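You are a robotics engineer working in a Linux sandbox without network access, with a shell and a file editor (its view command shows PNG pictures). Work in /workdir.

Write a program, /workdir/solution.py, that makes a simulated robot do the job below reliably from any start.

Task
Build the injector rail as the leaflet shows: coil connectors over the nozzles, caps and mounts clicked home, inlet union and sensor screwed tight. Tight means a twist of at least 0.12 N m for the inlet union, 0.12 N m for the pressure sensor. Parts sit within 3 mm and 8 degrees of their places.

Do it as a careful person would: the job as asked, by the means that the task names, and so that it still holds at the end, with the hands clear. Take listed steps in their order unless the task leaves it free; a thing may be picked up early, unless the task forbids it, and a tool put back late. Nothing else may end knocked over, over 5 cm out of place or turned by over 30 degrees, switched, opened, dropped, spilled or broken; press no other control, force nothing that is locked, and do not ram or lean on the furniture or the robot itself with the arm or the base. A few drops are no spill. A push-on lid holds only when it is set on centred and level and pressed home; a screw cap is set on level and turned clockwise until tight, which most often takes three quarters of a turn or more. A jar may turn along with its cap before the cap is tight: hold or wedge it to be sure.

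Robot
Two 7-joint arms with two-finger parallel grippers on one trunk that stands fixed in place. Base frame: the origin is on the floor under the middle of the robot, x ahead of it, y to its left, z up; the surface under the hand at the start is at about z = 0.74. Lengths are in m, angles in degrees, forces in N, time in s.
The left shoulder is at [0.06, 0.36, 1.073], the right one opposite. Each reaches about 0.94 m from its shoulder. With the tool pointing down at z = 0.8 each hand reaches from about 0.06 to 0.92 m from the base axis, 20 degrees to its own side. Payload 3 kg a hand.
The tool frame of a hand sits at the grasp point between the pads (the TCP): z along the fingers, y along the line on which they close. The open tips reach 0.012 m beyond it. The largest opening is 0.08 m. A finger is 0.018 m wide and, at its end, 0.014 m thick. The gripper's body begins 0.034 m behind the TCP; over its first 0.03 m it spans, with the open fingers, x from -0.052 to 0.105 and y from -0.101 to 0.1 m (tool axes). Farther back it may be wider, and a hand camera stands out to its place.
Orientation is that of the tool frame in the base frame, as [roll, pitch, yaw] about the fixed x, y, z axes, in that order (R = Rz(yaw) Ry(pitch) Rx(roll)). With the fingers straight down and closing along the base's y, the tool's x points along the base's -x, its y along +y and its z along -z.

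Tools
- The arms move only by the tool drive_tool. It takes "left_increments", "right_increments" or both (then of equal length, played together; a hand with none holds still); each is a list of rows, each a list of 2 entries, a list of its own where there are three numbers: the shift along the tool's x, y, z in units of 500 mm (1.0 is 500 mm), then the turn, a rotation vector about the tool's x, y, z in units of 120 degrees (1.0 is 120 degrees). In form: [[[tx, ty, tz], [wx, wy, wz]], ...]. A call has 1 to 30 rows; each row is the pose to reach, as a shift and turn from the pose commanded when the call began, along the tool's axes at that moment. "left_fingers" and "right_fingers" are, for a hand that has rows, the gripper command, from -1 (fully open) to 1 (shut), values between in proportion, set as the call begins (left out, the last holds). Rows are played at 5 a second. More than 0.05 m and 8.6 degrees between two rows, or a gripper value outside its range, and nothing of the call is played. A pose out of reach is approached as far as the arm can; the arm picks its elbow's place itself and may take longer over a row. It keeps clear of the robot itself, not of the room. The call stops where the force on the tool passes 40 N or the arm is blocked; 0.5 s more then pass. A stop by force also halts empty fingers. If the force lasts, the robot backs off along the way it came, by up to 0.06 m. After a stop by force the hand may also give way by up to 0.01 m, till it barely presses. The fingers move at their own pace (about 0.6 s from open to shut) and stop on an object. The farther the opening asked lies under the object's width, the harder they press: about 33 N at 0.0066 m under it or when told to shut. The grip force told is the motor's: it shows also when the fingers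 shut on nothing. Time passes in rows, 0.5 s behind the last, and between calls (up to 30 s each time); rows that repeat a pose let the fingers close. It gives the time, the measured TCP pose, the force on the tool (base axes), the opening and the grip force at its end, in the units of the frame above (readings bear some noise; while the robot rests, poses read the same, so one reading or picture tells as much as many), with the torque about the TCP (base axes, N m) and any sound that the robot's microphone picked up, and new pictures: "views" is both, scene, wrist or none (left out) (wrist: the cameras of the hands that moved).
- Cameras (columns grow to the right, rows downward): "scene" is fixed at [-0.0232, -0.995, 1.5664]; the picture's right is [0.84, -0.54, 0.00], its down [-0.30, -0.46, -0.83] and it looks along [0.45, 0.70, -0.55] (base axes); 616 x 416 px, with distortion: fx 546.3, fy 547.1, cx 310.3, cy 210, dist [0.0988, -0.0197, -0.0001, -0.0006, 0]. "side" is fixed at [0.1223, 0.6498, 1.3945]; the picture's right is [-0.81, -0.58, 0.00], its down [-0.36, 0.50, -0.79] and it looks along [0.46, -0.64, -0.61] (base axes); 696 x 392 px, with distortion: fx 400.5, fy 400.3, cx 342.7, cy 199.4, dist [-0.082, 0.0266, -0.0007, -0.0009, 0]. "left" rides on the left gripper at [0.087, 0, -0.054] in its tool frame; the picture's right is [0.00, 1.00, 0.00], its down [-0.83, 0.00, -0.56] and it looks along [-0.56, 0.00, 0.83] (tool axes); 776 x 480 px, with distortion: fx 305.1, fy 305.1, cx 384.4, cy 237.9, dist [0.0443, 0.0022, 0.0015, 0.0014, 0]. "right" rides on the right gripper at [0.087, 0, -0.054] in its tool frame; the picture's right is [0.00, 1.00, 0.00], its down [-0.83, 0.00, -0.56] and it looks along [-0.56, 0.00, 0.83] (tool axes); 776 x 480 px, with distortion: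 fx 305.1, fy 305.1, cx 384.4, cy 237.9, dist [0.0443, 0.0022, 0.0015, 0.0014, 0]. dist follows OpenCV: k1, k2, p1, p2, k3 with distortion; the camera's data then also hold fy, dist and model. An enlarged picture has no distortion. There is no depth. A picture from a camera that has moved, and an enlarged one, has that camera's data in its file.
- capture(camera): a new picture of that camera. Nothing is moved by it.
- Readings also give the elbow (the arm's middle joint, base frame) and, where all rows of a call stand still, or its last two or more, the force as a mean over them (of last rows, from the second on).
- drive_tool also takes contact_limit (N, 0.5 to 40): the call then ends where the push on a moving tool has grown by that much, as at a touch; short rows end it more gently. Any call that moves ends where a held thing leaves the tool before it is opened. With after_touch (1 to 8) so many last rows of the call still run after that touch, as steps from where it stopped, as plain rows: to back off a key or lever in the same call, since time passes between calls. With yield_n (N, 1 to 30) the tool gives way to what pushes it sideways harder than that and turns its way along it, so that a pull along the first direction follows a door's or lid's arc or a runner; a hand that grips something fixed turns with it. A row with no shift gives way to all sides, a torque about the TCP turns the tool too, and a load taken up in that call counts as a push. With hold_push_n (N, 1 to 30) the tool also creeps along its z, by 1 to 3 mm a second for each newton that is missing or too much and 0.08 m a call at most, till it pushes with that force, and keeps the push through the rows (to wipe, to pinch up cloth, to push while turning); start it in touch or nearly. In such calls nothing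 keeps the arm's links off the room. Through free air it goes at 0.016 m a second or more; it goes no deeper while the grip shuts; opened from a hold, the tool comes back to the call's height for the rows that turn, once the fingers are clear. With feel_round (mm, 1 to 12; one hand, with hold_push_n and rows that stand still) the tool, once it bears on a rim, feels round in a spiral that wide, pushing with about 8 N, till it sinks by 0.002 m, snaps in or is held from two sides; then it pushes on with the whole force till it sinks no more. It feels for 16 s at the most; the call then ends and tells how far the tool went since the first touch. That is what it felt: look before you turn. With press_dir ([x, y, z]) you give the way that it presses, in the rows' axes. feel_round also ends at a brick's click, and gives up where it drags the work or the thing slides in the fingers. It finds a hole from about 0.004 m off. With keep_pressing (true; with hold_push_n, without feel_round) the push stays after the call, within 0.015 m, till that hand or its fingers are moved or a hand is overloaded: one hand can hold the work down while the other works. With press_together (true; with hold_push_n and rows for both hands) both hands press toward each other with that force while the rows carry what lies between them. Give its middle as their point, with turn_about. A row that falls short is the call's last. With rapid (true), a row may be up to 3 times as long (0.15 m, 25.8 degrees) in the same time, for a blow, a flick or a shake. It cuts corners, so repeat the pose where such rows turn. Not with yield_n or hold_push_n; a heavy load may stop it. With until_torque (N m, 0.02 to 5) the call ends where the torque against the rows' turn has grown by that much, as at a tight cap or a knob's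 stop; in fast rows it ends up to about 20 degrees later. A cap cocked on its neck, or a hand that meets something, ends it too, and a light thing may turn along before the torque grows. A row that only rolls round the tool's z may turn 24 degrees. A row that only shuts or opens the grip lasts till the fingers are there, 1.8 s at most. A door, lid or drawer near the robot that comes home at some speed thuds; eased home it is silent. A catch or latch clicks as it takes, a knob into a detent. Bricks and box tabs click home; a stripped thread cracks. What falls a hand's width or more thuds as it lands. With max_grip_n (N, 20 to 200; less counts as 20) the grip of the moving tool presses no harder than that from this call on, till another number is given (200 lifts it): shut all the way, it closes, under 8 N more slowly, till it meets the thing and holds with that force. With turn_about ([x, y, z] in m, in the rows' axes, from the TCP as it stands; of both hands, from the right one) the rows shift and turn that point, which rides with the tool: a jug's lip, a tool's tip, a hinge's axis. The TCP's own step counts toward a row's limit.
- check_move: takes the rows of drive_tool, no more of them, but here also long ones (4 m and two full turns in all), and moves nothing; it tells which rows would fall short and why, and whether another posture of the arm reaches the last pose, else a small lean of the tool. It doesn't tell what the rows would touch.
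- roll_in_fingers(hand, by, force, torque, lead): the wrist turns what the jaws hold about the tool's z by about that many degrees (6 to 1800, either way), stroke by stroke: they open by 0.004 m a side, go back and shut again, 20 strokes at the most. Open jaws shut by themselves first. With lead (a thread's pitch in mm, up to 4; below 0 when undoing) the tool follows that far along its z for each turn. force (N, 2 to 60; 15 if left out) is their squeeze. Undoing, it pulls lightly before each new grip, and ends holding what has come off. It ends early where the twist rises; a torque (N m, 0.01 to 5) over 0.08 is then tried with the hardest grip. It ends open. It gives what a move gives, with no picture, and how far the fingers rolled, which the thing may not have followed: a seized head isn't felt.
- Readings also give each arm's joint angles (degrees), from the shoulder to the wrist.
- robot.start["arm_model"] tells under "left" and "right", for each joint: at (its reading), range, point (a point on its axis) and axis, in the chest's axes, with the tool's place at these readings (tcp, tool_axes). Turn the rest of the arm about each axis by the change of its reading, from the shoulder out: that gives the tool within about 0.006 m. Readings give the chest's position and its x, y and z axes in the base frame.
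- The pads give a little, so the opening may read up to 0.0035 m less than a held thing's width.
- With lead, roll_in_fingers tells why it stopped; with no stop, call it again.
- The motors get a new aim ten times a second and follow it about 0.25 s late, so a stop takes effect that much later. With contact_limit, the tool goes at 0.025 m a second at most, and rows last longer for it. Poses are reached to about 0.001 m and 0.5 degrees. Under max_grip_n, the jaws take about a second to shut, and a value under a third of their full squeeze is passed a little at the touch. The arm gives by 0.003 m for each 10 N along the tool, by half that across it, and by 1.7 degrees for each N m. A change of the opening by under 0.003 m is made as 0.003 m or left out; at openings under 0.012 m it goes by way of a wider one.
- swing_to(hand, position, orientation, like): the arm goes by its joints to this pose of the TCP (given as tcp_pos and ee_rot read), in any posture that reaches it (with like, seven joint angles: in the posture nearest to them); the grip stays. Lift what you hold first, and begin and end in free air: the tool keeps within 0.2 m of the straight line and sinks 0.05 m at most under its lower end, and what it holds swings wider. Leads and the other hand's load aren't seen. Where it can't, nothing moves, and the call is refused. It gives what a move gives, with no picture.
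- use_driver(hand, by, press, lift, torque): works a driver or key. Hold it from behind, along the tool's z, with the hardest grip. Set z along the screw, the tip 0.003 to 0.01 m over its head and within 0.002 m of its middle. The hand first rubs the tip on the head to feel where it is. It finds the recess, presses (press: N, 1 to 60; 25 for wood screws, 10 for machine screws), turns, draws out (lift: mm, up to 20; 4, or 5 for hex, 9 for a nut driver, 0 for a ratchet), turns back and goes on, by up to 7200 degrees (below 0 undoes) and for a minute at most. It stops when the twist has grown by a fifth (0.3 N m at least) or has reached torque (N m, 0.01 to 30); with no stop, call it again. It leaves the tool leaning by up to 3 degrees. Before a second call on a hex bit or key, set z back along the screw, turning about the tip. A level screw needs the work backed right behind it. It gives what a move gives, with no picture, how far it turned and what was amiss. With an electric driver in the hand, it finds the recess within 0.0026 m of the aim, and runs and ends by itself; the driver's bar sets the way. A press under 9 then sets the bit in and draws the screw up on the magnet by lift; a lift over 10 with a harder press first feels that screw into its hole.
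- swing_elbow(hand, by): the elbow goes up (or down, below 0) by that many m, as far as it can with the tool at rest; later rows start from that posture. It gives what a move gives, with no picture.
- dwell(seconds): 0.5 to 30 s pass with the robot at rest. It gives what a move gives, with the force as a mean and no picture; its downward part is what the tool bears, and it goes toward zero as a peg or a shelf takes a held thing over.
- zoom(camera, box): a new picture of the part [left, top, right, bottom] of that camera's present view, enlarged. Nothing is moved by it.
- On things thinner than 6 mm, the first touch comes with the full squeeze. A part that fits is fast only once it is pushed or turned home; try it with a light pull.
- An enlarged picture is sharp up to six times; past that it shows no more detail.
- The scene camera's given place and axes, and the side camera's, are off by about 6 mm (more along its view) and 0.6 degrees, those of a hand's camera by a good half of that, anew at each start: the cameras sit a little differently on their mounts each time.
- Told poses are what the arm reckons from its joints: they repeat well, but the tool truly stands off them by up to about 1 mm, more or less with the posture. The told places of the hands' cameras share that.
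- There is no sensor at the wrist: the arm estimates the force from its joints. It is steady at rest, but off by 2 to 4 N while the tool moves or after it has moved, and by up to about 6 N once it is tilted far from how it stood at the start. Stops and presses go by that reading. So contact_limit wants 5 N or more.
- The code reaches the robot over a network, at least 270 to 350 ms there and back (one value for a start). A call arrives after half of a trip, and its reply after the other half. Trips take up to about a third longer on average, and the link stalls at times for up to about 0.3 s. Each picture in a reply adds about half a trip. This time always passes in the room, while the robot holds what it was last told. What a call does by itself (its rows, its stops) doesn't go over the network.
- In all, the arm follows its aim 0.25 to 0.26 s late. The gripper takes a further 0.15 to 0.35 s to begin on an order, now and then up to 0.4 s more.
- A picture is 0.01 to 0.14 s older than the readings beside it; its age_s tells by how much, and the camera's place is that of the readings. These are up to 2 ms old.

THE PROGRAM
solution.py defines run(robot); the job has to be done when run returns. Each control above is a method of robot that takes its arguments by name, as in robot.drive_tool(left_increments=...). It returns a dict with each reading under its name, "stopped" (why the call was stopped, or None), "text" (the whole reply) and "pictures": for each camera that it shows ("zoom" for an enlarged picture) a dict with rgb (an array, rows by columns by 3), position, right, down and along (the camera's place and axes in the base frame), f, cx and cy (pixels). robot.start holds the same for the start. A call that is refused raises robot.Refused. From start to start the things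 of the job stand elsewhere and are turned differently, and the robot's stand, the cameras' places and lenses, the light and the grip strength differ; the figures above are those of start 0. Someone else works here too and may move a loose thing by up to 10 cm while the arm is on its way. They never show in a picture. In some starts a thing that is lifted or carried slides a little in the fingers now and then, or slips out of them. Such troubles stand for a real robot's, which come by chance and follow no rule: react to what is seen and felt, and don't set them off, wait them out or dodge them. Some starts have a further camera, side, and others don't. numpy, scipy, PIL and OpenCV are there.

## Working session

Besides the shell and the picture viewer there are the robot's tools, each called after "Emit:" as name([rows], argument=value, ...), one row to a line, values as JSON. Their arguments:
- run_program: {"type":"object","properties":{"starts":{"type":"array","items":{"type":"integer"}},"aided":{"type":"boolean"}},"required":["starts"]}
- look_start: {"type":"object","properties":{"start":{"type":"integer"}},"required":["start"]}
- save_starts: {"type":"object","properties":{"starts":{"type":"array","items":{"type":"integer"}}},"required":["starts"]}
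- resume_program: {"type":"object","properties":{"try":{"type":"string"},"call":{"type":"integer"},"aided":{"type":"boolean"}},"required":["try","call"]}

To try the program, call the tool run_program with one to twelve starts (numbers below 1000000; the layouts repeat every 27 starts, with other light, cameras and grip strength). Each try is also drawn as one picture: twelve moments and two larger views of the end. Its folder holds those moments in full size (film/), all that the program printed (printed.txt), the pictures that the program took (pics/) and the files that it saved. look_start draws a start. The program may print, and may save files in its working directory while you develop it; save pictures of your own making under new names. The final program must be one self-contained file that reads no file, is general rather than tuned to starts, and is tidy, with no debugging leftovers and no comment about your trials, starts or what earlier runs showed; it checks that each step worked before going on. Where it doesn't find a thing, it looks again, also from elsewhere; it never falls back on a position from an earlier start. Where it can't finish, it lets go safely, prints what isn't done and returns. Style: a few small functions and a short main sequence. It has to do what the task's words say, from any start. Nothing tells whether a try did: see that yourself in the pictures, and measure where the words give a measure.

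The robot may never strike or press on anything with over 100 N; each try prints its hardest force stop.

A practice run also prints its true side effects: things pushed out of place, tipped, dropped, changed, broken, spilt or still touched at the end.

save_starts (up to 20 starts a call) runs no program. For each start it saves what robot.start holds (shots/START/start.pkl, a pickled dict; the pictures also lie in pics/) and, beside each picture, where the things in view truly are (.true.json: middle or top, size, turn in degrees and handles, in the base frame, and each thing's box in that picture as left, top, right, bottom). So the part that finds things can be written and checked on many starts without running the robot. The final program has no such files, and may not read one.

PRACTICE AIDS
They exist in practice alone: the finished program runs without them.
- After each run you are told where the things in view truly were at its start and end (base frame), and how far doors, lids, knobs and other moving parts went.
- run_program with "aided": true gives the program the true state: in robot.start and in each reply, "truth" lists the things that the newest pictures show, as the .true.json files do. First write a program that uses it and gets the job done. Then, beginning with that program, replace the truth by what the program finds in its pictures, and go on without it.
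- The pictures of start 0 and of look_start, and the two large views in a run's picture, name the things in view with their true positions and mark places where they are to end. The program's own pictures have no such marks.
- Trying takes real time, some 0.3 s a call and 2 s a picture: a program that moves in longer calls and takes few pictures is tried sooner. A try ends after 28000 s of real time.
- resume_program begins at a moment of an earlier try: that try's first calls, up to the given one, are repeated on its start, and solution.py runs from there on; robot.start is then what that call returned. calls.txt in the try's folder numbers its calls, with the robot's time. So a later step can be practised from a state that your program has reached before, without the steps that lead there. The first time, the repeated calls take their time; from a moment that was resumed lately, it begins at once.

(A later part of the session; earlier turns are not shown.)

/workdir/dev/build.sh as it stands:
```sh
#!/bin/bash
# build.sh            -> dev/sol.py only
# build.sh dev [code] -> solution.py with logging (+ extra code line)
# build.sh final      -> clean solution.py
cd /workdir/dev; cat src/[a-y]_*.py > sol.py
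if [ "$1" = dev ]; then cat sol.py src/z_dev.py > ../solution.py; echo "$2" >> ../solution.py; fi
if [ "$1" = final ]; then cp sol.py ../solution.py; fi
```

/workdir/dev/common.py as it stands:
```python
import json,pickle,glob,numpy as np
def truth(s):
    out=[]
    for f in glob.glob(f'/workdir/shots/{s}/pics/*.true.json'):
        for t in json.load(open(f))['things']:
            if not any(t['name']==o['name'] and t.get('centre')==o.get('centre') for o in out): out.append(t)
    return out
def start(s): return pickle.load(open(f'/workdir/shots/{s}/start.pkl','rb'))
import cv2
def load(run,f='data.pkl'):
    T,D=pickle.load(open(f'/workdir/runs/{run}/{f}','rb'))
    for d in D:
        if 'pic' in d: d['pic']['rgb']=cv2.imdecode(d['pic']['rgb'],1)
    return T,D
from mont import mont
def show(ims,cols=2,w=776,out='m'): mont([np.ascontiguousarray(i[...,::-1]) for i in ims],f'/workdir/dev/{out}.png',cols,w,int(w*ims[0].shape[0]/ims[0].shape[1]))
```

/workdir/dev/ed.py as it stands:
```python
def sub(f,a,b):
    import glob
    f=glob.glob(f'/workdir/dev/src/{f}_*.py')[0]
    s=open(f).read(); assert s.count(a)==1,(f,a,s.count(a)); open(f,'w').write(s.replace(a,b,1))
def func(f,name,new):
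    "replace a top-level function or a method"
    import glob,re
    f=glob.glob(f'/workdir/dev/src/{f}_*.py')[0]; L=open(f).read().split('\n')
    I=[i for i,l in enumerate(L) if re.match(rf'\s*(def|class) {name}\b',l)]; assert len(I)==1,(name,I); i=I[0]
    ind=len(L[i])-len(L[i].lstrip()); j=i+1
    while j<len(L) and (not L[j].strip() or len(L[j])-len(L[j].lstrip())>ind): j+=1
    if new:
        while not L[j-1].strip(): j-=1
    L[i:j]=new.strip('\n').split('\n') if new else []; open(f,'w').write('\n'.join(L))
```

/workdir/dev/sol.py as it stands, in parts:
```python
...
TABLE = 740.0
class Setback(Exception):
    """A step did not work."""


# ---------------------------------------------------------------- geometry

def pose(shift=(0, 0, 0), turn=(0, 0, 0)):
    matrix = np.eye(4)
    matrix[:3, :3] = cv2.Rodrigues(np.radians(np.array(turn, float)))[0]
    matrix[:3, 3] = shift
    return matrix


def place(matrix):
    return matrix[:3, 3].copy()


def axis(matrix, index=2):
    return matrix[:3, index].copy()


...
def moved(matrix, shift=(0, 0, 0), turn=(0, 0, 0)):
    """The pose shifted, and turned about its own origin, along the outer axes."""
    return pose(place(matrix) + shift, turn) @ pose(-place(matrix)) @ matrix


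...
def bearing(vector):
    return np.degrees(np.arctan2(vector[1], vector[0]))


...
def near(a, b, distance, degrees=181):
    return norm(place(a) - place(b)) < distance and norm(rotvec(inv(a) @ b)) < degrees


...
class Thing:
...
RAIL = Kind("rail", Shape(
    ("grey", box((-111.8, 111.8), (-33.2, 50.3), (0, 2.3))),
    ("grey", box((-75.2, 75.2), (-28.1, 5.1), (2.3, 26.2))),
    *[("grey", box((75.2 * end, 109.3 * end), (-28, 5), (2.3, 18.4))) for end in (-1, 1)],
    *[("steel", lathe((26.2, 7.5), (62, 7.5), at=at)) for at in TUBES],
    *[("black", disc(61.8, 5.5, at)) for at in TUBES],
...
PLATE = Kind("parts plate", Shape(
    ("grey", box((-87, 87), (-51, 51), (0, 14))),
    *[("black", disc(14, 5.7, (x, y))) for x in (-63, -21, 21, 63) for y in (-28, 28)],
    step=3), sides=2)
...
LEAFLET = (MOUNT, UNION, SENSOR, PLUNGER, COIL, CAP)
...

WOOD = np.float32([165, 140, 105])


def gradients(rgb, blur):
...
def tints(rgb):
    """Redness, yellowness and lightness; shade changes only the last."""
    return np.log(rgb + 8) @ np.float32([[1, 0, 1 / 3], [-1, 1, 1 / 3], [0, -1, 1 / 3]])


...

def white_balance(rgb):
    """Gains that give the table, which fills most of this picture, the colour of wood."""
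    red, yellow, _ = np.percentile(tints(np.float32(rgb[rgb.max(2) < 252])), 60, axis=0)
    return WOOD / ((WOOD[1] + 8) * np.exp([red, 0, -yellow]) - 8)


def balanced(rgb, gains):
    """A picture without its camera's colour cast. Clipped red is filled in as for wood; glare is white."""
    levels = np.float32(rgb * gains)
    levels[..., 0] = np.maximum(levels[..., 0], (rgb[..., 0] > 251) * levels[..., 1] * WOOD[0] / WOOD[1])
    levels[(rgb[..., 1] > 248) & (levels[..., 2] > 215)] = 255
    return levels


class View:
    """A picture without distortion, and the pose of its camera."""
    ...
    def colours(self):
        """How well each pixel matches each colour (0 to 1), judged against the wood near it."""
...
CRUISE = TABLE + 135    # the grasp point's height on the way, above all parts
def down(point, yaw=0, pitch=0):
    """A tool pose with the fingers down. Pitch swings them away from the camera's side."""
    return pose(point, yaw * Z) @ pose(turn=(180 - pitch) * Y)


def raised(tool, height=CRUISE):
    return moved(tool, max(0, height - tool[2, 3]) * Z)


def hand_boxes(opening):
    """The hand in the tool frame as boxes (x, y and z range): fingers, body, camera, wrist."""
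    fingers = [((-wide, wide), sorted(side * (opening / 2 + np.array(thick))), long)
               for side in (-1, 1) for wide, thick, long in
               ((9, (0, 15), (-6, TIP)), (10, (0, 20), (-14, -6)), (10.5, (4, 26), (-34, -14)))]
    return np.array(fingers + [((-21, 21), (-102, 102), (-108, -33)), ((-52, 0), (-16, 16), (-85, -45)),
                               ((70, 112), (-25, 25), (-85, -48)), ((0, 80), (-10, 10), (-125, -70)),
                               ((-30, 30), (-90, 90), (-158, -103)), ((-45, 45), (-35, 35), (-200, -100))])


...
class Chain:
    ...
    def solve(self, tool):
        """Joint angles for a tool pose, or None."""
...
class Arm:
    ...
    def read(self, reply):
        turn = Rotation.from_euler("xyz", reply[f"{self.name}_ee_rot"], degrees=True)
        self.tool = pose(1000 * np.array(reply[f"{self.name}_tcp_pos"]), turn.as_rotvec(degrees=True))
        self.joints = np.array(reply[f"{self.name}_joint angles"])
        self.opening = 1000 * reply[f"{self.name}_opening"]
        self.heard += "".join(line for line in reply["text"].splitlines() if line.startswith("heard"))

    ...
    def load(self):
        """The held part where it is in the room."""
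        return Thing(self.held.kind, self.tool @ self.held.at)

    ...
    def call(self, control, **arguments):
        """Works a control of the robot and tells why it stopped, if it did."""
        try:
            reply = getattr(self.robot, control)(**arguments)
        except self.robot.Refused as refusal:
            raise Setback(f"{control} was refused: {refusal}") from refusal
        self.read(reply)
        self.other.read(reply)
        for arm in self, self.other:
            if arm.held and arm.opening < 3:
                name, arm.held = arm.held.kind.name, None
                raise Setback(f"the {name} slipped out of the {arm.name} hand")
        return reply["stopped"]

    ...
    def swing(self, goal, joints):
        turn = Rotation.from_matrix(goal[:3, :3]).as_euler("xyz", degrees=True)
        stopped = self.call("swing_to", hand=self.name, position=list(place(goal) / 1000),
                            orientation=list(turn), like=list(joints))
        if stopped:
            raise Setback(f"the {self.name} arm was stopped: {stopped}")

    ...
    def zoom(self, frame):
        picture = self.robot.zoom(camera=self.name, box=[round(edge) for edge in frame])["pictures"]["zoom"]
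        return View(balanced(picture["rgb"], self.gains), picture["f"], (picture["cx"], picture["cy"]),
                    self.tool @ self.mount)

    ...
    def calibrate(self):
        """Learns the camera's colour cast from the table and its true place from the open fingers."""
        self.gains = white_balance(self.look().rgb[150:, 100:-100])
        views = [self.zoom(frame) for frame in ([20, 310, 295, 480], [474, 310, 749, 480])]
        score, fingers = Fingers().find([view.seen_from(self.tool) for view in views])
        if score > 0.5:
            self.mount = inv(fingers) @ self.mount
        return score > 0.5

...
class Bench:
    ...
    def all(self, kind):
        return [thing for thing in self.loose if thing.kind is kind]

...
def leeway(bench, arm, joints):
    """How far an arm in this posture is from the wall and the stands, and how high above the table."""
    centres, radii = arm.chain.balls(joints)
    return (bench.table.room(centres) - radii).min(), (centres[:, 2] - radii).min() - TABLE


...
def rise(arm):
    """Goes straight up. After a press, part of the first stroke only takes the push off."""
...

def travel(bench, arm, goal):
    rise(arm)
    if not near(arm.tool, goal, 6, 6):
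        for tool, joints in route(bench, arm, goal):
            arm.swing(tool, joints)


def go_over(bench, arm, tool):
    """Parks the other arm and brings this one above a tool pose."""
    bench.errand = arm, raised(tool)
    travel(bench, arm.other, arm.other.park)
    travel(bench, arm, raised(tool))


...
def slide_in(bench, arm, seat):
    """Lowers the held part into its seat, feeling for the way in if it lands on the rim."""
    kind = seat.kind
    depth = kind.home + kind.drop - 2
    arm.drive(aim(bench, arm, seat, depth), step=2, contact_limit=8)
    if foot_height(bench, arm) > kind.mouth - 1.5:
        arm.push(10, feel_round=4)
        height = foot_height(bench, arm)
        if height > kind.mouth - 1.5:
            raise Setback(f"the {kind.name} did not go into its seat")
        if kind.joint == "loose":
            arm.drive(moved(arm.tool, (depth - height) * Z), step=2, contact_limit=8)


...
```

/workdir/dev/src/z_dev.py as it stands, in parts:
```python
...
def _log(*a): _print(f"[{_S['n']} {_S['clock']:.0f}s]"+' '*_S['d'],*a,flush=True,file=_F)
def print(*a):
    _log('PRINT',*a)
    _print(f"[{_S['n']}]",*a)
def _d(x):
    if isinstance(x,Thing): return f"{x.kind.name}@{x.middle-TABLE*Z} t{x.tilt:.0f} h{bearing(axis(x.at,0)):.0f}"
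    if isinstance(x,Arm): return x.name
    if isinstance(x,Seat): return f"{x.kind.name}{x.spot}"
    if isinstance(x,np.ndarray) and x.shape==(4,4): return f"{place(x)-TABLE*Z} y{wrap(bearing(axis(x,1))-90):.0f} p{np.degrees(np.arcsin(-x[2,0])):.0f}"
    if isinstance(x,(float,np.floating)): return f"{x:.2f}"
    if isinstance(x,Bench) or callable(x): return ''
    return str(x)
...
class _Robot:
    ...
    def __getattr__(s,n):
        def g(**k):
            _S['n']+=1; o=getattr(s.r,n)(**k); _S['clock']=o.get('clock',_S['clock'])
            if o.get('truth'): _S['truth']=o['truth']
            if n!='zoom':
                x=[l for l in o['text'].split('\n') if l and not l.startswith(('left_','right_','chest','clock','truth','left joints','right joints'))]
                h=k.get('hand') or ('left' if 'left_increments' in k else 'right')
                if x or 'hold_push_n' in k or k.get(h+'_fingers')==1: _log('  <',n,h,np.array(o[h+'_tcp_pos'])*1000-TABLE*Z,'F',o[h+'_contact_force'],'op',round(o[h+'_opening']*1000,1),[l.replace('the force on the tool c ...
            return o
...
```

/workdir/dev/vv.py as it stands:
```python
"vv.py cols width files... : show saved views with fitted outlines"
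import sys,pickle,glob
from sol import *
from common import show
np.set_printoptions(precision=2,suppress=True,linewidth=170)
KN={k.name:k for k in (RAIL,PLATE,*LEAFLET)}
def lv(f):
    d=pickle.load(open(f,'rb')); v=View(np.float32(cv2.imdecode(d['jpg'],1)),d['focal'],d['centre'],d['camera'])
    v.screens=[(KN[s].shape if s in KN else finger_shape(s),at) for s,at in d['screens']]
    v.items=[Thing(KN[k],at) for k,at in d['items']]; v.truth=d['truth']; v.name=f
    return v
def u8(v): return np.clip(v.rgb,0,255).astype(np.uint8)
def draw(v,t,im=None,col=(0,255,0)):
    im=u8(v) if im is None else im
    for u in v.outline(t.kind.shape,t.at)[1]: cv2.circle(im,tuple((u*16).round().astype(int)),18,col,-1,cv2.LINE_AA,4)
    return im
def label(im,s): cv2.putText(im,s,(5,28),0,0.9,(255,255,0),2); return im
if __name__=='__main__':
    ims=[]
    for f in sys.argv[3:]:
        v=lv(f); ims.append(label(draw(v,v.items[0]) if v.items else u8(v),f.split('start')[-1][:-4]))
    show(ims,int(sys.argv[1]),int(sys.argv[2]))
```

View /workdir/dev/m.png

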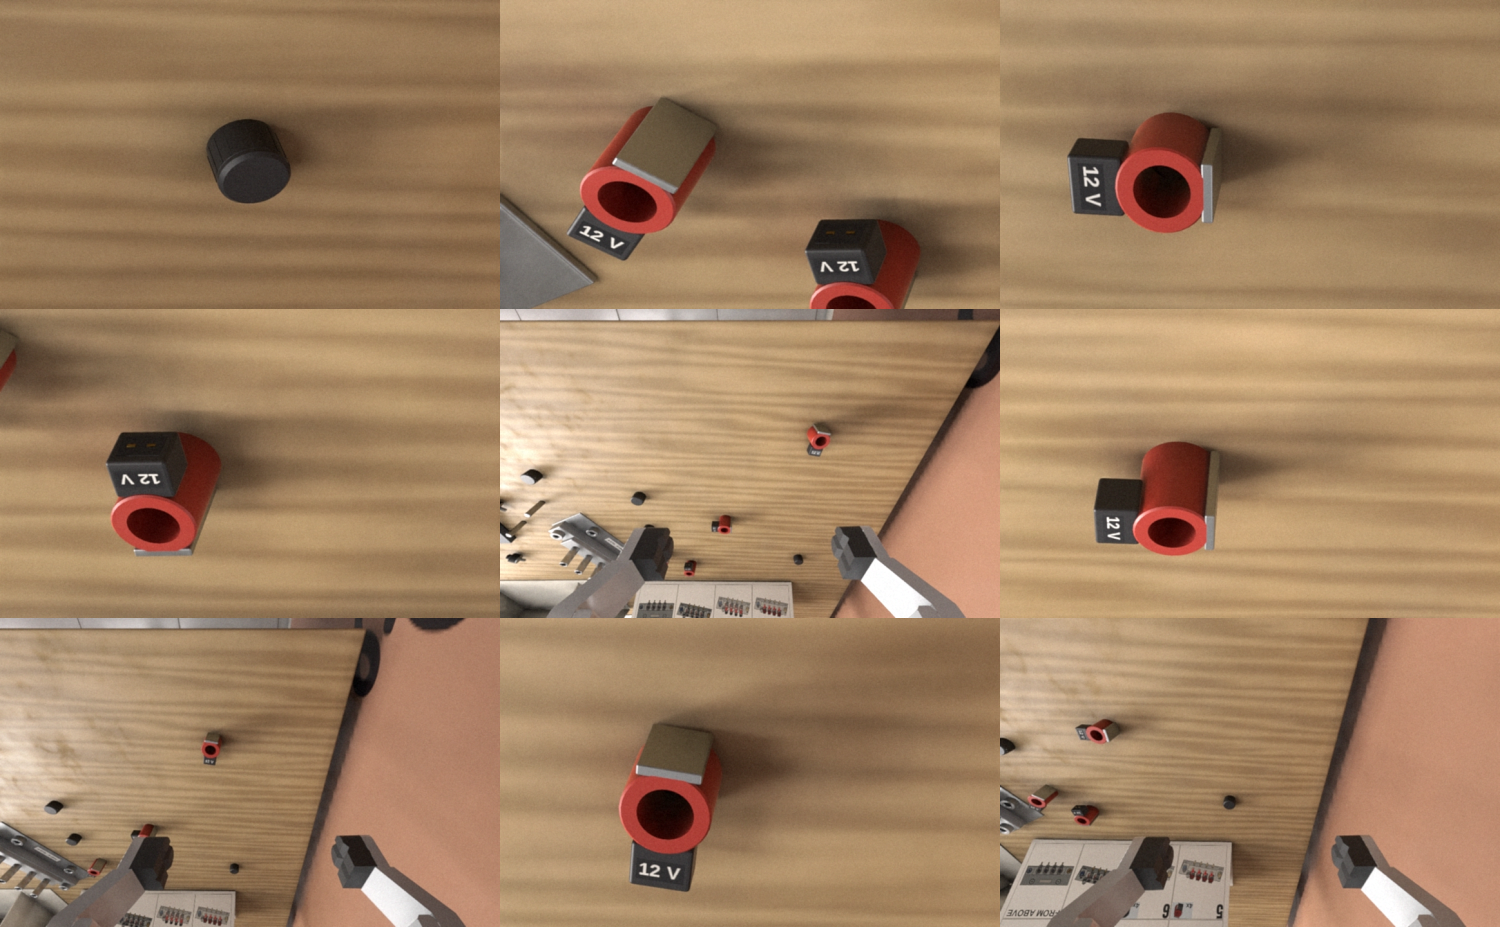

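Emit:
save_starts(starts=[36,63,90,200,201,202,203,204,205,206,207,208,209,210,211,212,213,214,215,216])

```text
shots/36: start.pkl, pics/000_scene.true.json, pics/000_right.true.json, pics/000_left.true.json, pics/000_side.true.json
shots/63: start.pkl, pics/000_scene.true.json, pics/000_right.true.json, pics/000_left.true.json, pics/000_side.true.json
shots/90: start.pkl, pics/000_scene.true.json, pics/000_right.true.json, pics/000_left.true.json, pics/000_side.true.json
shots/200: start.pkl, pics/000_scene.true.json, pics/000_right.true.json, pics/000_left.true.json, pics/000_side.true.json
shots/201: start.pkl, pics/000_scene.true.json, pics/000_right.true.json, pics/000_left.true.json, pics/000_side.true.json
shots/202: start.pkl, pics/000_scene.true.json, pics/000_right.true.json, pics/000_left.true.json, pics/000_side.true.json
shots/203: start.pkl, pics/000_scene.true.json, pics/000_right.true.json, pics/000_left.true.json, pics/000_side.true.json
shots/204: start.pkl, pics/000_scene.true.json, pics/000_right.true.json, pics/000_left.true.json, pics/000_side.true.json
shots/205: start.pkl, pics/000_scene.true.json, pics/000_right.true.json, pics/000_left.true.json, pics/000_side.true.json
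shots/206: start.pkl, pics/000_scene.true.json, pics/000_right.true.json, pics/000_left.true.json, pics/000_side.true.json
shots/207: start.pkl, pics/000_scene.true.json, pics/000_right.true.json, pics/000_left.true.json, pics/000_side.true.json
shots/208: start.pkl, pics/000_scene.true.json, pics/000_right.true.json, pics/000_left.true.json, pics/000_side.true.json
shots/209: start.pkl, pics/000_scene.true.json, pics/000_right.true.json, pics/000_left.true.json, pics/000_side.true.json
shots/210: start.pkl, pics/000_scene.true.json, pics/000_right.true.json, pics/000_left.true.json, pics/000_side.true.json
shots/211: start.pkl, pics/000_scene.true.json, pics/000_right.true.json, pics/000_left.true.json, pics/000_side.true.json
shots/212: start.pkl, pics/000_scene.true.json, pics/000_right.true.json, pics/000_left.true.json, pics/000_side.true.json
shots/213: start.pkl, pics/000_scene.true.json, pics/000_right.true.json, pics/000_left.true.json, pics/000_side.true.json
shots/214: start.pkl, pics/000_scene.true.json, pics/000_right.true.json, pics/000_left.true.json, pics/000_side.true.json
shots/215: start.pkl, pics/000_scene.true.json, pics/000_right.true.json, pics/000_left.true.json, pics/000_side.true.json
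shots/216: start.pkl, pics/000_scene.true.json, pics/000_right.true.json, pics/000_left.true.json, pics/000_side.true.json
```

```bash
cd /workdir/dev; cat > t14.py <<'E'
from lb import *
import os
R=[]
for s in sorted(map(int,os.listdir('../shots'))):
    for h in('left','right'):
        im=start(s)['pictures'][h]['rgb']; w=im[120:330,200:-200].reshape(-1,3); m=np.median(w,0); R.append((m[0]/m[1],m[2]/m[1],s,h,m,(w>245).mean(0),im))
print(len(R))
for k in (0,1):
    R.sort(key=lambda r:r[k])
    for r in R[:4]+R[-6:]: print(np.round(r[:2],2),*r[2:6])
    print()
R.sort(key=lambda r:-abs(np.log(r[0]/1.2))-abs(np.log(r[1]/.74)))
show([label(r[6].copy(),f'{r[2]} {r[3]}') for r in R[:9]],3,450)
E
python t14.py
```

```text
94
[1.02 0.81] 24 right [129. 126. 102.] [0. 0. 0.]
[1.06 0.83] 5 right [158. 149. 124.] [0.   0.02 0.02]
[1.06 0.85] 15 right [134. 126. 107.] [0. 0. 0.]
[1.07 0.72] 211 right [254. 237. 171.] [0.66 0.38 0.06]
[1.25 0.7 ] 3 left [143. 114.  80.] [0. 0. 0.]
[1.26 0.7 ] 1 left [127. 101.  71.] [0. 0. 0.]
[1.26 0.65] 26 left [135. 107.  70.] [0. 0. 0.]
[1.27 0.71] 20 left [161. 127.  90.] [0. 0. 0.]
[1.28 0.73] 24 left [131. 102.  74.] [0. 0. 0.]
[1.97 0.51] 9 right [254. 129.  66.] [0.8 0.  0. ]

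[1.97 0.51] 9 right [254. 129.  66.] [0.8 0.  0. ]
[1.26 0.65] 26 left [135. 107.  70.] [0. 0. 0.]
[1.21 0.68] 212 right [177. 146.  99.] [0.01 0.   0.  ]
[1.24 0.68] 200 left [148. 119.  81.] [0. 0. 0.]
[1.08 0.82] 214 right [175. 162. 133.] [0. 0. 0.]
[1.08 0.82] 201 right [191. 177. 146.] [0.   0.01 0.01]
[1.16 0.83] 13 right [153. 132. 109.] [0. 0. 0.]
[1.16 0.83] 26 right [149. 129. 107.] [0. 0. 0.]
[1.06 0.83] 5 right [158. 149. 124.] [0.   0.02 0.02]
[1.06 0.85] 15 right [134. 126. 107.] [0. 0. 0.]
```

View /workdir/dev/m.png

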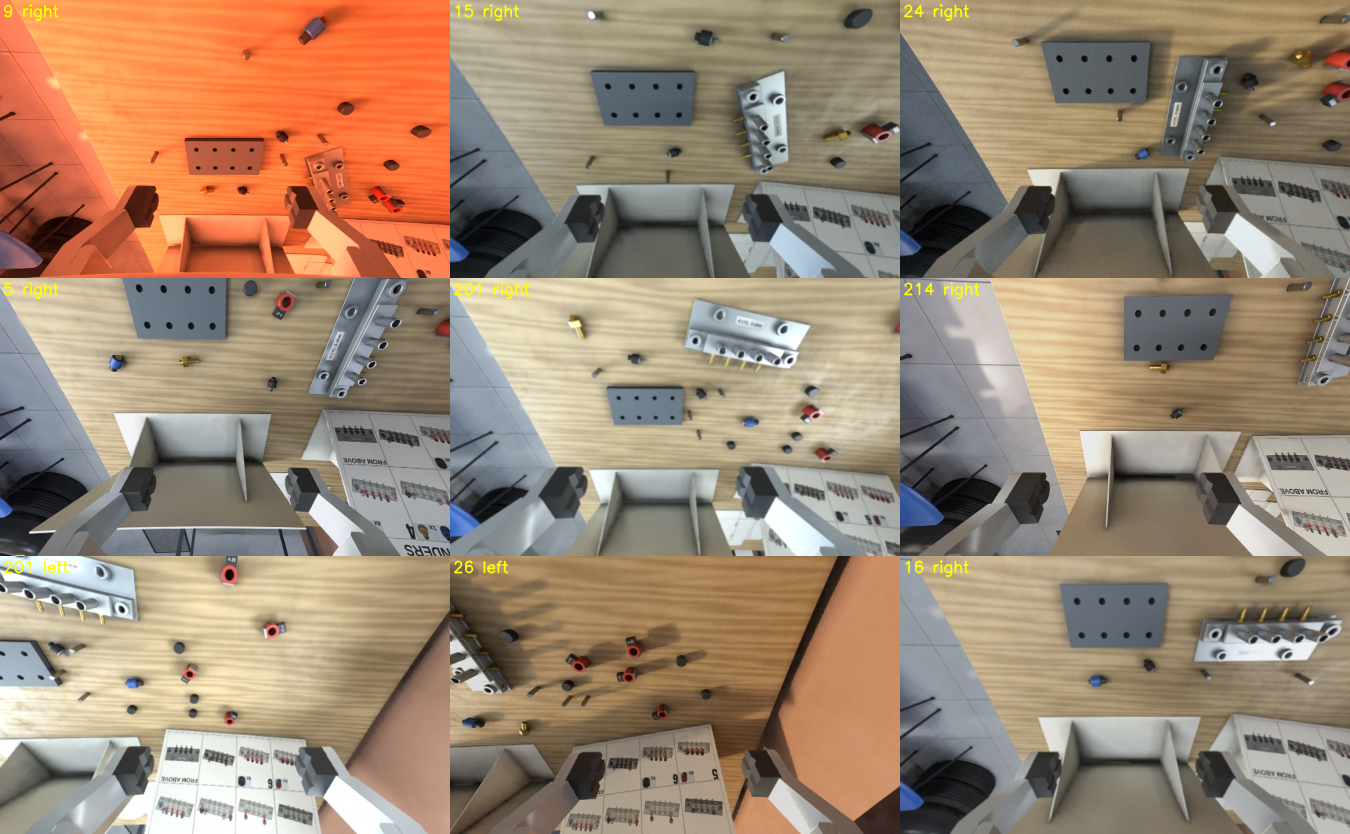

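```bash
cd /workdir/dev; cat > e4.py <<'E'
from ed import *
func('c','white_balance','''
def white_balance(rgb):
    """Gains that give the table, which fills most of this picture, the colour of wood."""
    red, yellow, _ = tints(np.float32(rgb)).transpose(2, 0, 1)
    usual = np.percentile(yellow[rgb[..., 1] < CLIPPED], 60)
    reds = red[(abs(yellow - usual) < 0.06) & (rgb[..., 0] < CLIPPED)]
    return WOOD / ((WOOD[1] + 8) * np.exp([np.median(reds if len(reds) else red), 0, -usual]) - 8)
''')
sub('c','WOOD = np.float32([165, 140, 105])\n','WOOD = np.float32([165, 140, 105])\nCLIPPED = 244\n')
sub('c','(rgb[..., 0] > 251)','(rgb[..., 0] > CLIPPED)')
E
python e4.py; ./build.sh; cat > t13.py <<'E'
from lb import *
F=sorted(glob.glob('../runs/017_start9/pics/*zoom.png'))
F=[f for f in F[:130] if (lambda m:m[2]/m[1]>1.6)(np.median(cv2.imread(f).reshape(-1,3),0))]
print(F[:6]); im=cv2.imread(F[0])[...,::-1]; g=white_balance(im[150:,100:-100]); print(g)
ims=[im]
for f in (F[0],F[3],F[29],F[20]):
    v=View(balanced(cv2.imread(f)[...,::-1],g),305,(388,240),pose((0,0,TABLE+280))); ims+=[u8(v),np.uint8(np.dstack([v.colours['brass'],v.colours['wood'],v.colours['grey']])*255)]
im=start(211)['pictures']['right']['rgb']; g=white_balance(im[100:330,200:-100]); print(g); v=View(balanced(im,g),305,(388,240),pose((0,0,TABLE+280))); ims+=[im,u8(v),np.uint8(np.dstack([v.colours['brass'],v.colours['wood'],v.colours['grey']])*255)]
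show(ims,3,500)
E
python t13.py
```

```text
['../runs/017_start9/pics/055_zoom.png', '../runs/017_start9/pics/056_zoom.png', '../runs/017_start9/pics/057_zoom.png', '../runs/017_start9/pics/059_zoom.png', '../runs/017_start9/pics/060_zoom.png', '../runs/017_start9/pics/061_zoom.png']
[0.48 1.   1.46]
[1.02 1.   1.05]
```

View /workdir/dev/m.png

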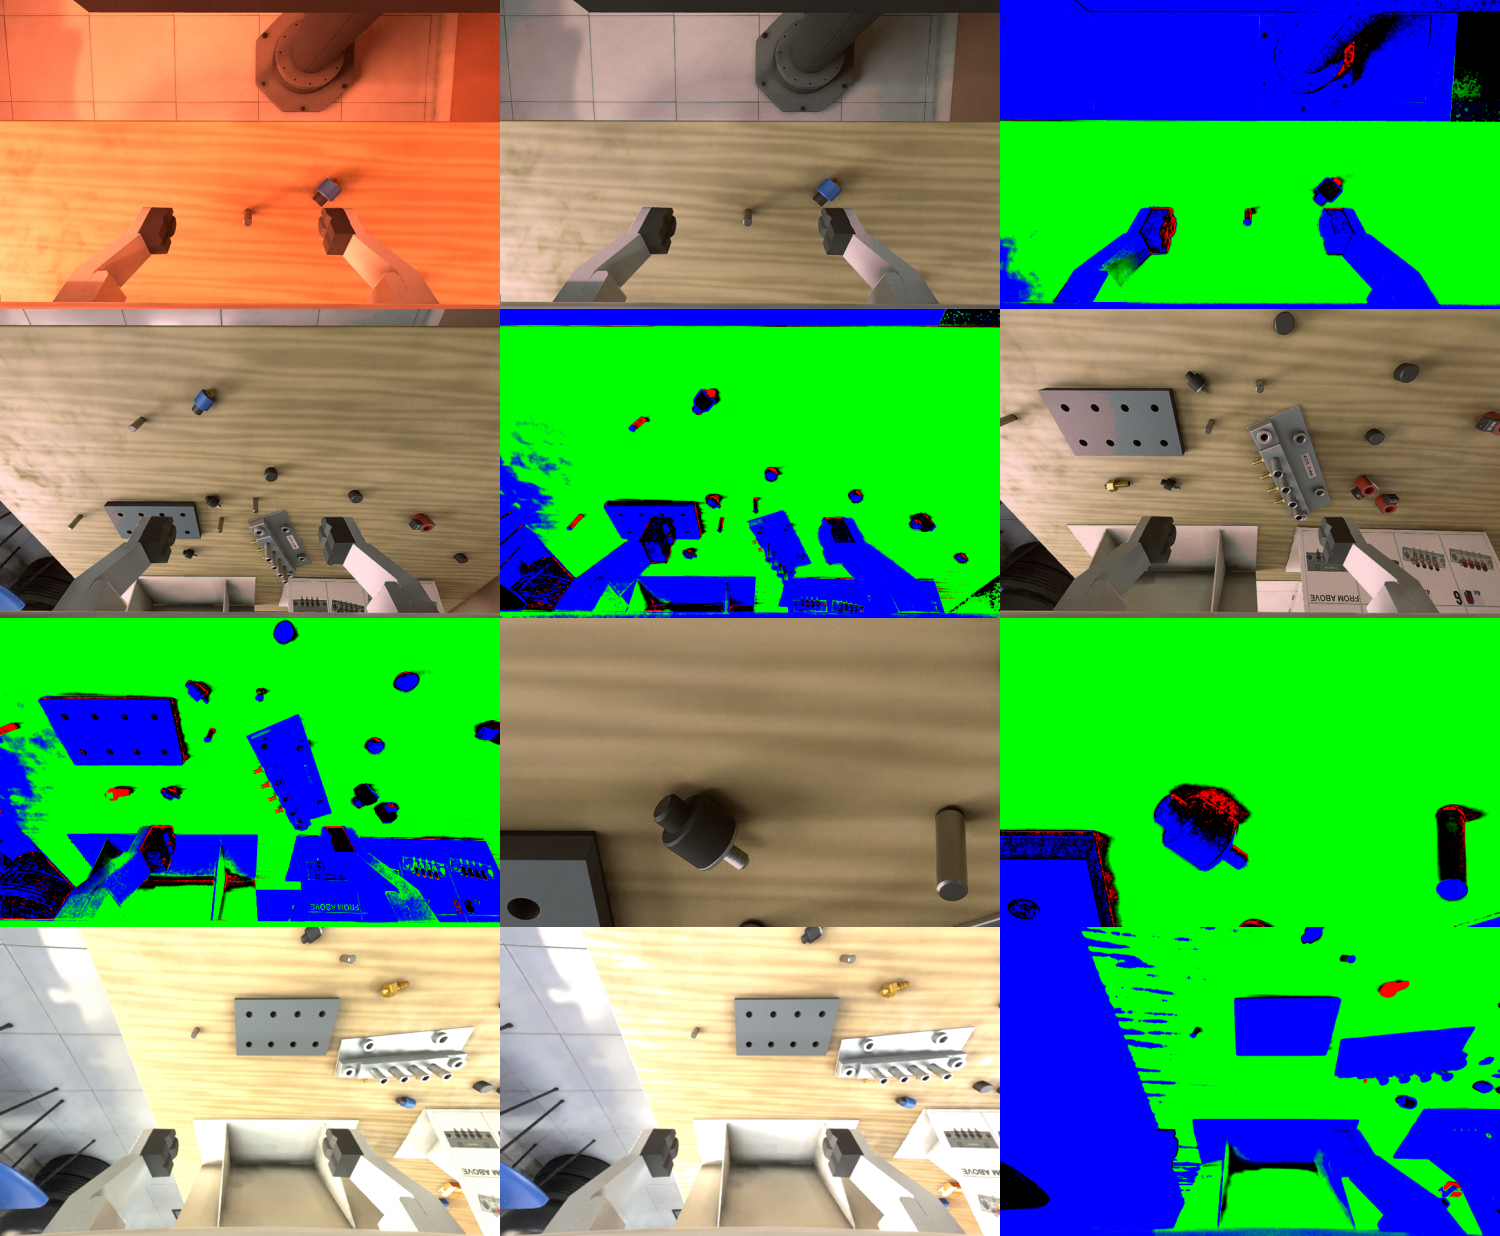

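```bash
cd /workdir/dev; cat > e5.py <<'E'
from ed import *
sub('d','rgb[150:, 100:-100]','rgb[200:, 100:-100]')
sub('a','''    """A step did not work."""
''','''    """A step did not work."""


class Refusal(Setback):
    """The robot would not do a step; nothing moved."""
''')
sub('d','raise Setback(f"{control} was refused','raise Refusal(f"{control} was refused')
sub('d','''def hand_boxes(''','''def upright(tool):
    return down(place(tool), bearing(axis(tool, 1)) - 90)


def hand_boxes(''')
func('f','route','''
def routes(bench, arm, goal):
    """Ways by which an arm can swing to a goal above all parts, as lists of (tool pose, joint angles)."""
    hub = np.array([480, 200 * arm.side, TABLE + 260])
    for detour in (None, upright, lambda end: raised(end, CRUISE + 60), lambda end: moved(end, (-80, 0, 30)),
                   lambda end: moved(end, hub - place(end)), lambda end: moved(upright(end), hub - place(end))):
        stops = [detour(arm.tool), detour(goal), goal] if detour else [goal]
        postures = [arm.chain.solve(tool) for tool in stops]
        if all(joints is not None for joints in postures):
            way = [leeway(bench, arm, joints)
                   for leg in itertools.pairwise([arm.joints, *postures]) for joints in np.linspace(*leg, 16)]
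            if (way > np.min([way[0], way[-1], (10, 115)], axis=0) - (5, 15)).all():
                yield list(zip(stops, postures))
''')
func('g','travel','''
def travel(bench, arm, goal):
    rise(arm)
    if near(arm.tool, goal, 6, 6):
        return
    for route in routes(bench, arm, goal):
        with suppress(Refusal):
            for tool, joints in route:
                if not near(arm.tool, tool, 6, 6):
                    arm.swing(tool, joints)
            return
    raise Setback(f"the {arm.name} arm has no safe way to go")
''')
sub('g','''        if height > kind.mouth - 1.5:
            raise''','''        if height > kind.mouth + (1.5 if kind.joint == "screw" else -1.5):    # a thread catches at once
            raise''')
s=open('src/z_dev.py').read()
s=s.replace("    if isinstance(x,Arm): return x.name","    if isinstance(x,(Arm,Kind)): return x.name")
s=s.replace("_S['n']+=1; o=getattr(s.r,n)(**k); _S['clock']","""_S['n']+=1
            try: o=getattr(s.r,n)(**k)
            except s.Refused as e: _log('  REFUSED',n,e,{a:np.array(b) for a,b in k.items() if 'incr' not in a}); raise
            _S['clock']""")
open('src/z_dev.py','w').write(s)
E
python e5.py; ./build.sh; cat > mkres.py <<'E'
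"mkres.py bNNNN.pkl  : prints code that restores the bench (for resume_program)"
import sys,pickle,base64,zlib
d=pickle.load(open(sys.argv[1],'rb')); d['table'].pop('votes',None)
print(f'''
def _restore(bench):
    import base64,zlib
    d=pickle.loads(zlib.decompress(base64.b64decode({base64.b64encode(zlib.compress(pickle.dumps(d)))!r})))
    KN={{k.name:k for k in (RAIL,PLATE,*LEAFLET)}}
    bench.table.__dict__.update(d['table']); bench.loose=[Thing(KN[k],at) for k,at in d['loose']]
    for a,(m,g,h) in zip(bench.arms,d['arms']): a.mount,a.gains,a.held=m,g,h and Thing(KN[h[0]],h[1])
    for s,x in zip(bench.seats,d['seats']): s.filled,s.fastened,s.checked=x
survey=_restore
_run2=run
def run(robot):
    robot.start.setdefault('pictures',{{}})
    for h in ('left','right'):
        if h not in robot.start['pictures']: robot.start['pictures'][h]=robot.capture(camera=h)['pictures'][h]
    if 'arm_model' not in robot.start: print('no arm model')
    _run2(robot)
''')
E
./build.sh dev "$(python mkres.py ../runs/017_start6/b0052.pkl)
def complete(bench,seat):
    rng=np.random.default_rng(0); arm=bench.arms[1]; n=0
    while n<110:
        k=rng.integers(4)
        if k==0: goal=down((rng.choice([420,480,540,600]),0,CRUISE+25),-90*arm.side,45)
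        else: goal=down((rng.uniform(340,800),rng.uniform(-450,200),CRUISE),rng.uniform(0,360),rng.choice([0,0,0,0,12,-12,25,-25,-45]))
        if not can_take(bench,arm,goal): continue
        n+=1; c=_S['n']; j=arm.joints; t=arm.tool
        try: go_over(bench,arm,goal); r='ok'
        except Setback as e: r=e
        _log('TRAVEL',_S['n']-c,r,_d(t),j,'->',_d(goal),arm.chain.solve(goal),abs(arm.joints-arm.chain.solve(goal)).max().round())
    raise _Stop
"
```

```text
(no output)
```

Emit:
resume_program(try="017_start6", call=52)

```text
start 6: the program ran to its end; ended at 584 s after 144 calls; force stops 0; side effects: none; picture: runs/019_start6/film.png
truly, at the start (base frame, m): rail body middle [0.661, 0.09, 0.771], turned -90.0 degrees; plunger middle [0.832, 0.021, 0.757], turned 22.0 degrees; injector coil middle [0.513, 0.042, 0.754], turned -167.0 degrees; plunger middle [0.583, -0.072, 0.757], turned -40.0 degrees; injector coil middle [0.599, 0.27, 0.754], turned 120.0 degrees; plunger middle [0.774, -0.083, 0.757], turned -144.0 degrees; injector coil middle [0.577, 0.338, 0.754], turned 19.0 degrees; plunger middle [0.741, -0.005, 0.757], turned -125.0 degrees; injector coil middle [0.807, 0.435, 0.754], turned -44.0 degrees; rubber mount middle [0.56, -0.021, 0.75], turned -22.0 degrees; rubber mount middle [0.5, -0.354, 0.75], turned 110.0 degrees; inlet union middle [0.773, 0.127, 0.749], turned 93.0 degrees; pressure sensor middle [0.542, -0.101, 0.751], turned 84.0 degrees; coil cap middle [0.562, 0.187, 0.748], turned 113.0 degrees; coil cap middle [0.562, 0.114, 0.748], turned 55.0 degrees; coil cap middle [0.822, 0.094, 0.748], turned 167.0 degrees
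truly, at the end (base frame, m): rail body middle [0.661, 0.09, 0.771], turned -90.0 degrees; plunger middle [0.832, 0.021, 0.757], turned 22.0 degrees; injector coil middle [0.513, 0.042, 0.754], turned -167.0 degrees; plunger middle [0.583, -0.072, 0.757], turned -40.0 degrees; injector coil middle [0.599, 0.27, 0.754], turned 120.0 degrees; plunger middle [0.774, -0.083, 0.757], turned -144.0 degrees; injector coil middle [0.577, 0.338, 0.754], turned 19.0 degrees; plunger middle [0.741, -0.005, 0.757], turned -125.0 degrees; injector coil middle [0.807, 0.435, 0.754], turned -44.0 degrees; rubber mount middle [0.56, -0.021, 0.75], turned -22.0 degrees; rubber mount middle [0.5, -0.354, 0.75], turned 110.0 degrees; inlet union middle [0.773, 0.127, 0.749], turned 93.0 degrees; pressure sensor middle [0.542, -0.101, 0.751], turned 84.0 degrees; coil cap middle [0.562, 0.187, 0.748], turned 113.0 degrees; coil cap middle [0.562, 0.114, 0.748], turned 55.0 degrees; coil cap middle [0.822, 0.094, 0.748], turned 167.0 degrees
[142] END real 326 cpu 3
```

```bash
cd /workdir; grep TRAVEL runs/019_start6/log.txt | tr -s ' ' | grep -v "TRAVEL 1 ok" | cut -c1-240; grep TRAVEL runs/019_start6/log.txt | awk '{print $NF}' | sort -n | tail -12 | tr '\n' ' '; grep -c REFUSED runs/019_start6/log.txt; ls runs | tail -3
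```

```text
[4 105s] TRAVEL 3 ok [600.2 -0.2 159.7] y90 p45 [ 17.6 26.9 11.4 114.1 68. 37.1 -118.7] -> [619.1 24.2 135. ] y-164 p-45 [ 72.8 42.3 -40. 122.1 -6.6 -16.8 -138.4] 4.0
[7 113s] TRAVEL 3 ok [618.7 23.6 134.9] y-164 p-45 [ 73.2 42.5 -41.2 122. -10.2 -16.8 -134.7] -> [ 675.6 -335.8 135. ] y-49 p0 [ 2.3 26.5 0. 112.7 -0. 40.8 51.5] 1.0
[13 139s] TRAVEL 3 ok [ 622.9 -200.7 135.3] y-1 p-12 [ 15. 26.9 0. 109.7 4.2 55. 13.2] -> [655.3 -27.2 135. ] y-112 p-45 [ -5. 38.1 37.9 111.3 65.3 10.4 69.7] 1.0
[15 149s] TRAVEL 2 ok [655. -26.4 135.1] y-112 p-45 [ -4.6 38. 37.5 111.2 65.9 10.4 69.4] -> [402.1 19. 135. ] y-171 p0 [ 47.9 12.5 -0. 135.5 -0. 32. -141.2] 3.0
[22 177s] TRAVEL 0 ok [479.7 -1. 160. ] y90 p45 [ 24.8 13.6 11.2 133.4 84. 33.1 -129.2] -> [480. 0. 160.] y90 p45 [ 27.9 13.5 8.1 133.4 84.5 33.5 -129. ] 3.0
[47 275s] TRAVEL 3 ok [ 610.8 -242.4 135.3] y68 p-45 [ 25.3 36. -3.8 97.8 -28.6 81.7 -32.6] -> [429.7 -74.5 135. ] y-143 p25 [ 37.5 17.2 0. 124.5 0.3 63.2 -179.5] 2.0
[65 342s] TRAVEL 3 ok [419.5 0.2 160.3] y90 p45 [ 29.9 7.5 11.3 141.5 92.7 30.9 -133.1] -> [ 731.9 -359.7 135. ] y-107 p25 [ 33.1 46.2 -34.9 89.4 1.5 60. 111. ] 1.0
[68 348s] TRAVEL 3 ok [ 731.4 -359.6 134.9] y-107 p25 [ 32.3 45.8 -33.8 89.5 0.6 60. 111.5] -> [693.1 -79.1 135. ] y34 p0 [23.9 38.1 0. 92.7 -0. 49.2 -9.9] 0.0
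[77 378s] TRAVEL 3 ok [737.1 -83.4 135.1] y174 p-0 [ 22. 45.2 0.2 80.2 -0.2 54.6 -152.1] -> [379.6 2.5 135. ] y118 p-45 [ 64.4 21.3 -3.6 122.9 -38.2 68.9 -32.4] 1.0
[80 383s] TRAVEL 3 ok [379.4 2.5 134.7] y118 p-45 [ 63.8 21.4 -2.9 122.8 -38.3 69.1 -32.3] -> [ 650.4 -214.2 135. ] y119 p0 [ 13.9 25.4 -0. 114.6 -0. 40. -104.9] 1.0
[82 390s] TRAVEL 2 ok [ 650.1 -213.8 135. ] y119 p-0 [ 13. 25.4 0.9 114.7 -0.8 40. -104.2] -> [ 431.7 -117.1 135. ] y9 p-45 [ 26.3 24.9 1.2 115.4 12.8 83.3 12.3] 2.0
[85 396s] TRAVEL 3 ok [ 431.3 -117.1 134.9] y9 p-45 [ 28.5 24.9 -1. 115.3 13.4 83.5 11.7] -> [637.2 -52.6 135. ] y27 p25 [ 28.6 27.8 -0.8 121.6 -2.4 5.6 3.8] 1.0
[96 429s] TRAVEL 3 ok [ 718.2 -196.2 135.2] y168 p-25 [ 19.6 31. -6.7 113. -28.7 15.5 -127.2] -> [653.1 94. 135. ] y-87 p-25 [ 15.1 45.7 23.8 89.3 8.9 35.8 111. ] 0.0
[99 437s] TRAVEL 3 ok [653.7 94.4 135.1] y-87 p-25 [ 15.2 45.8 23.8 89.2 9. 35.8 110.9] -> [760. 84.8 135. ] y64 p25 [ 28.8 56.5 3.3 66.8 18.5 37.2 -47.3] 3.0
[104 454s] TRAVEL 3 ok [ 771.8 -388.5 134.8] y2 p-0 [-2.6 41.6 0.3 86.5 -0.2 51.9 -4.2] -> [609.7 173. 135. ] y-102 p0 [ 24.1 58.2 32.8 64.9 -30.6 64.9 -201. ] 0.0
[106 464s] TRAVEL 2 ok [609.5 172.7 135.3] y-102 p0 [ 24.1 58.3 33. 64.8 -30.8 65.1 -201.1] -> [604.3 189.2 135. ] y-59 p-45 [32.6 55. 6.4 69. 46.5 61.4 69.7] 1.0
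[109 474s] TRAVEL 3 ok [604.3 189.1 135.2] y-58 p-45 [32. 55.1 7.4 68.8 45.6 61.4 70. ] -> [748.7 -39.5 135. ] y128 p-25 [ 32. 49.8 -3.4 74.3 -27.3 55.3 -82.8] 0.0
[119 509s] TRAVEL 3 ok [ 648.8 -104.8 135.1] y-57 p-45 [ 9. 40.2 4.6 92.4 41.2 71.4 48.3] -> [ 558.9 -282.1 135. ] y56 p12 [ 6.3 10.4 2.6 141.1 22.9 21.9 -68.1] 1.0
[137 570s] TRAVEL 3 ok [781.9 -57.2 134.5] y-174 p-45 [ 39.9 49.1 -25.5 93.3 -43.3 -2.8 -111.6] -> [ 640.1 -288.4 135. ] y-24 p-25 [ 2.9 32.8 0.9 99.4 11.4 70.6 21.5] 0.0
3.0 3.0 3.0 4.0 4.0 4.0 4.0 4.0 5.0 5.0 6.0 6.0 0
017_start6
017_start9
019_start6
```

```bash
cd /workdir/dev; ./build.sh dev "$(python mkres.py ../runs/017_start6/b0058.pkl)
def complete(bench,seat):
    rng=np.random.default_rng(0); arm=bench.arms[1]; n=0
    while n<60:
        if n%2==0: goal=down((rng.choice([420,420,480,540]) if n else 420,0,CRUISE+25),-90*arm.side,45)
        else: goal=down((rng.uniform(340,650),rng.uniform(-450,200),CRUISE),rng.uniform(0,360),0)
        if not can_take(bench,arm,goal): continue
        n+=1; c=_S['n']; j=arm.joints; t=arm.tool
        try: go_over(bench,arm,goal); r='ok'
        except Setback as e: r=e
        _log('TRAVEL',_S['n']-c,r,_d(t),j,'->',_d(goal),arm.chain.solve(goal),abs(arm.joints-arm.chain.solve(goal)).max().round())
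    raise _Stop
"
```

```text
(no output)
```

Emit:
resume_program(try="017_start6", call=58)

```text
start 6: the program ran to its end; ended at 386 s after 76 calls; force stops 0; side effects: none; picture: runs/020_start6/film.png
truly, at the start (base frame, m): rail body middle [0.661, 0.09, 0.771], turned -90.0 degrees; plunger middle [0.832, 0.021, 0.757], turned 22.0 degrees; injector coil middle [0.513, 0.042, 0.754], turned -167.0 degrees; plunger middle [0.583, -0.072, 0.757], turned -40.0 degrees; injector coil middle [0.599, 0.27, 0.754], turned 120.0 degrees; plunger middle [0.774, -0.083, 0.757], turned -144.0 degrees; injector coil middle [0.577, 0.338, 0.754], turned 19.0 degrees; plunger middle [0.741, -0.005, 0.757], turned -125.0 degrees; injector coil middle [0.807, 0.435, 0.754], turned -44.0 degrees; rubber mount middle [0.56, -0.021, 0.75], turned -22.0 degrees; rubber mount middle [0.5, -0.354, 0.75], turned 110.0 degrees; inlet union middle [0.773, 0.127, 0.749], turned 93.0 degrees; pressure sensor middle [0.542, -0.101, 0.751], turned 84.0 degrees; coil cap middle [0.562, 0.187, 0.748], turned 113.0 degrees; coil cap middle [0.562, 0.114, 0.748], turned 55.0 degrees; coil cap middle [0.822, 0.094, 0.748], turned 167.0 degrees
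truly, at the end (base frame, m): rail body middle [0.661, 0.09, 0.771], turned -90.0 degrees; plunger middle [0.832, 0.021, 0.757], turned 22.0 degrees; injector coil middle [0.513, 0.042, 0.754], turned -167.0 degrees; plunger middle [0.583, -0.072, 0.757], turned -40.0 degrees; injector coil middle [0.599, 0.27, 0.754], turned 120.0 degrees; plunger middle [0.774, -0.083, 0.757], turned -144.0 degrees; injector coil middle [0.577, 0.338, 0.754], turned 19.0 degrees; plunger middle [0.741, -0.005, 0.757], turned -125.0 degrees; injector coil middle [0.807, 0.435, 0.754], turned -44.0 degrees; rubber mount middle [0.56, -0.021, 0.75], turned -22.0 degrees; rubber mount middle [0.666, -0.314, 0.75], turned 15.0 degrees; inlet union middle [0.773, 0.127, 0.749], turned 93.0 degrees; pressure sensor middle [0.542, -0.101, 0.751], turned 84.0 degrees; coil cap middle [0.562, 0.187, 0.748], turned 113.0 degrees; coil cap middle [0.562, 0.114, 0.748], turned 55.0 degrees; coil cap middle [0.822, 0.094, 0.748], turned 167.0 degrees
[74] END real 266 cpu 2
```

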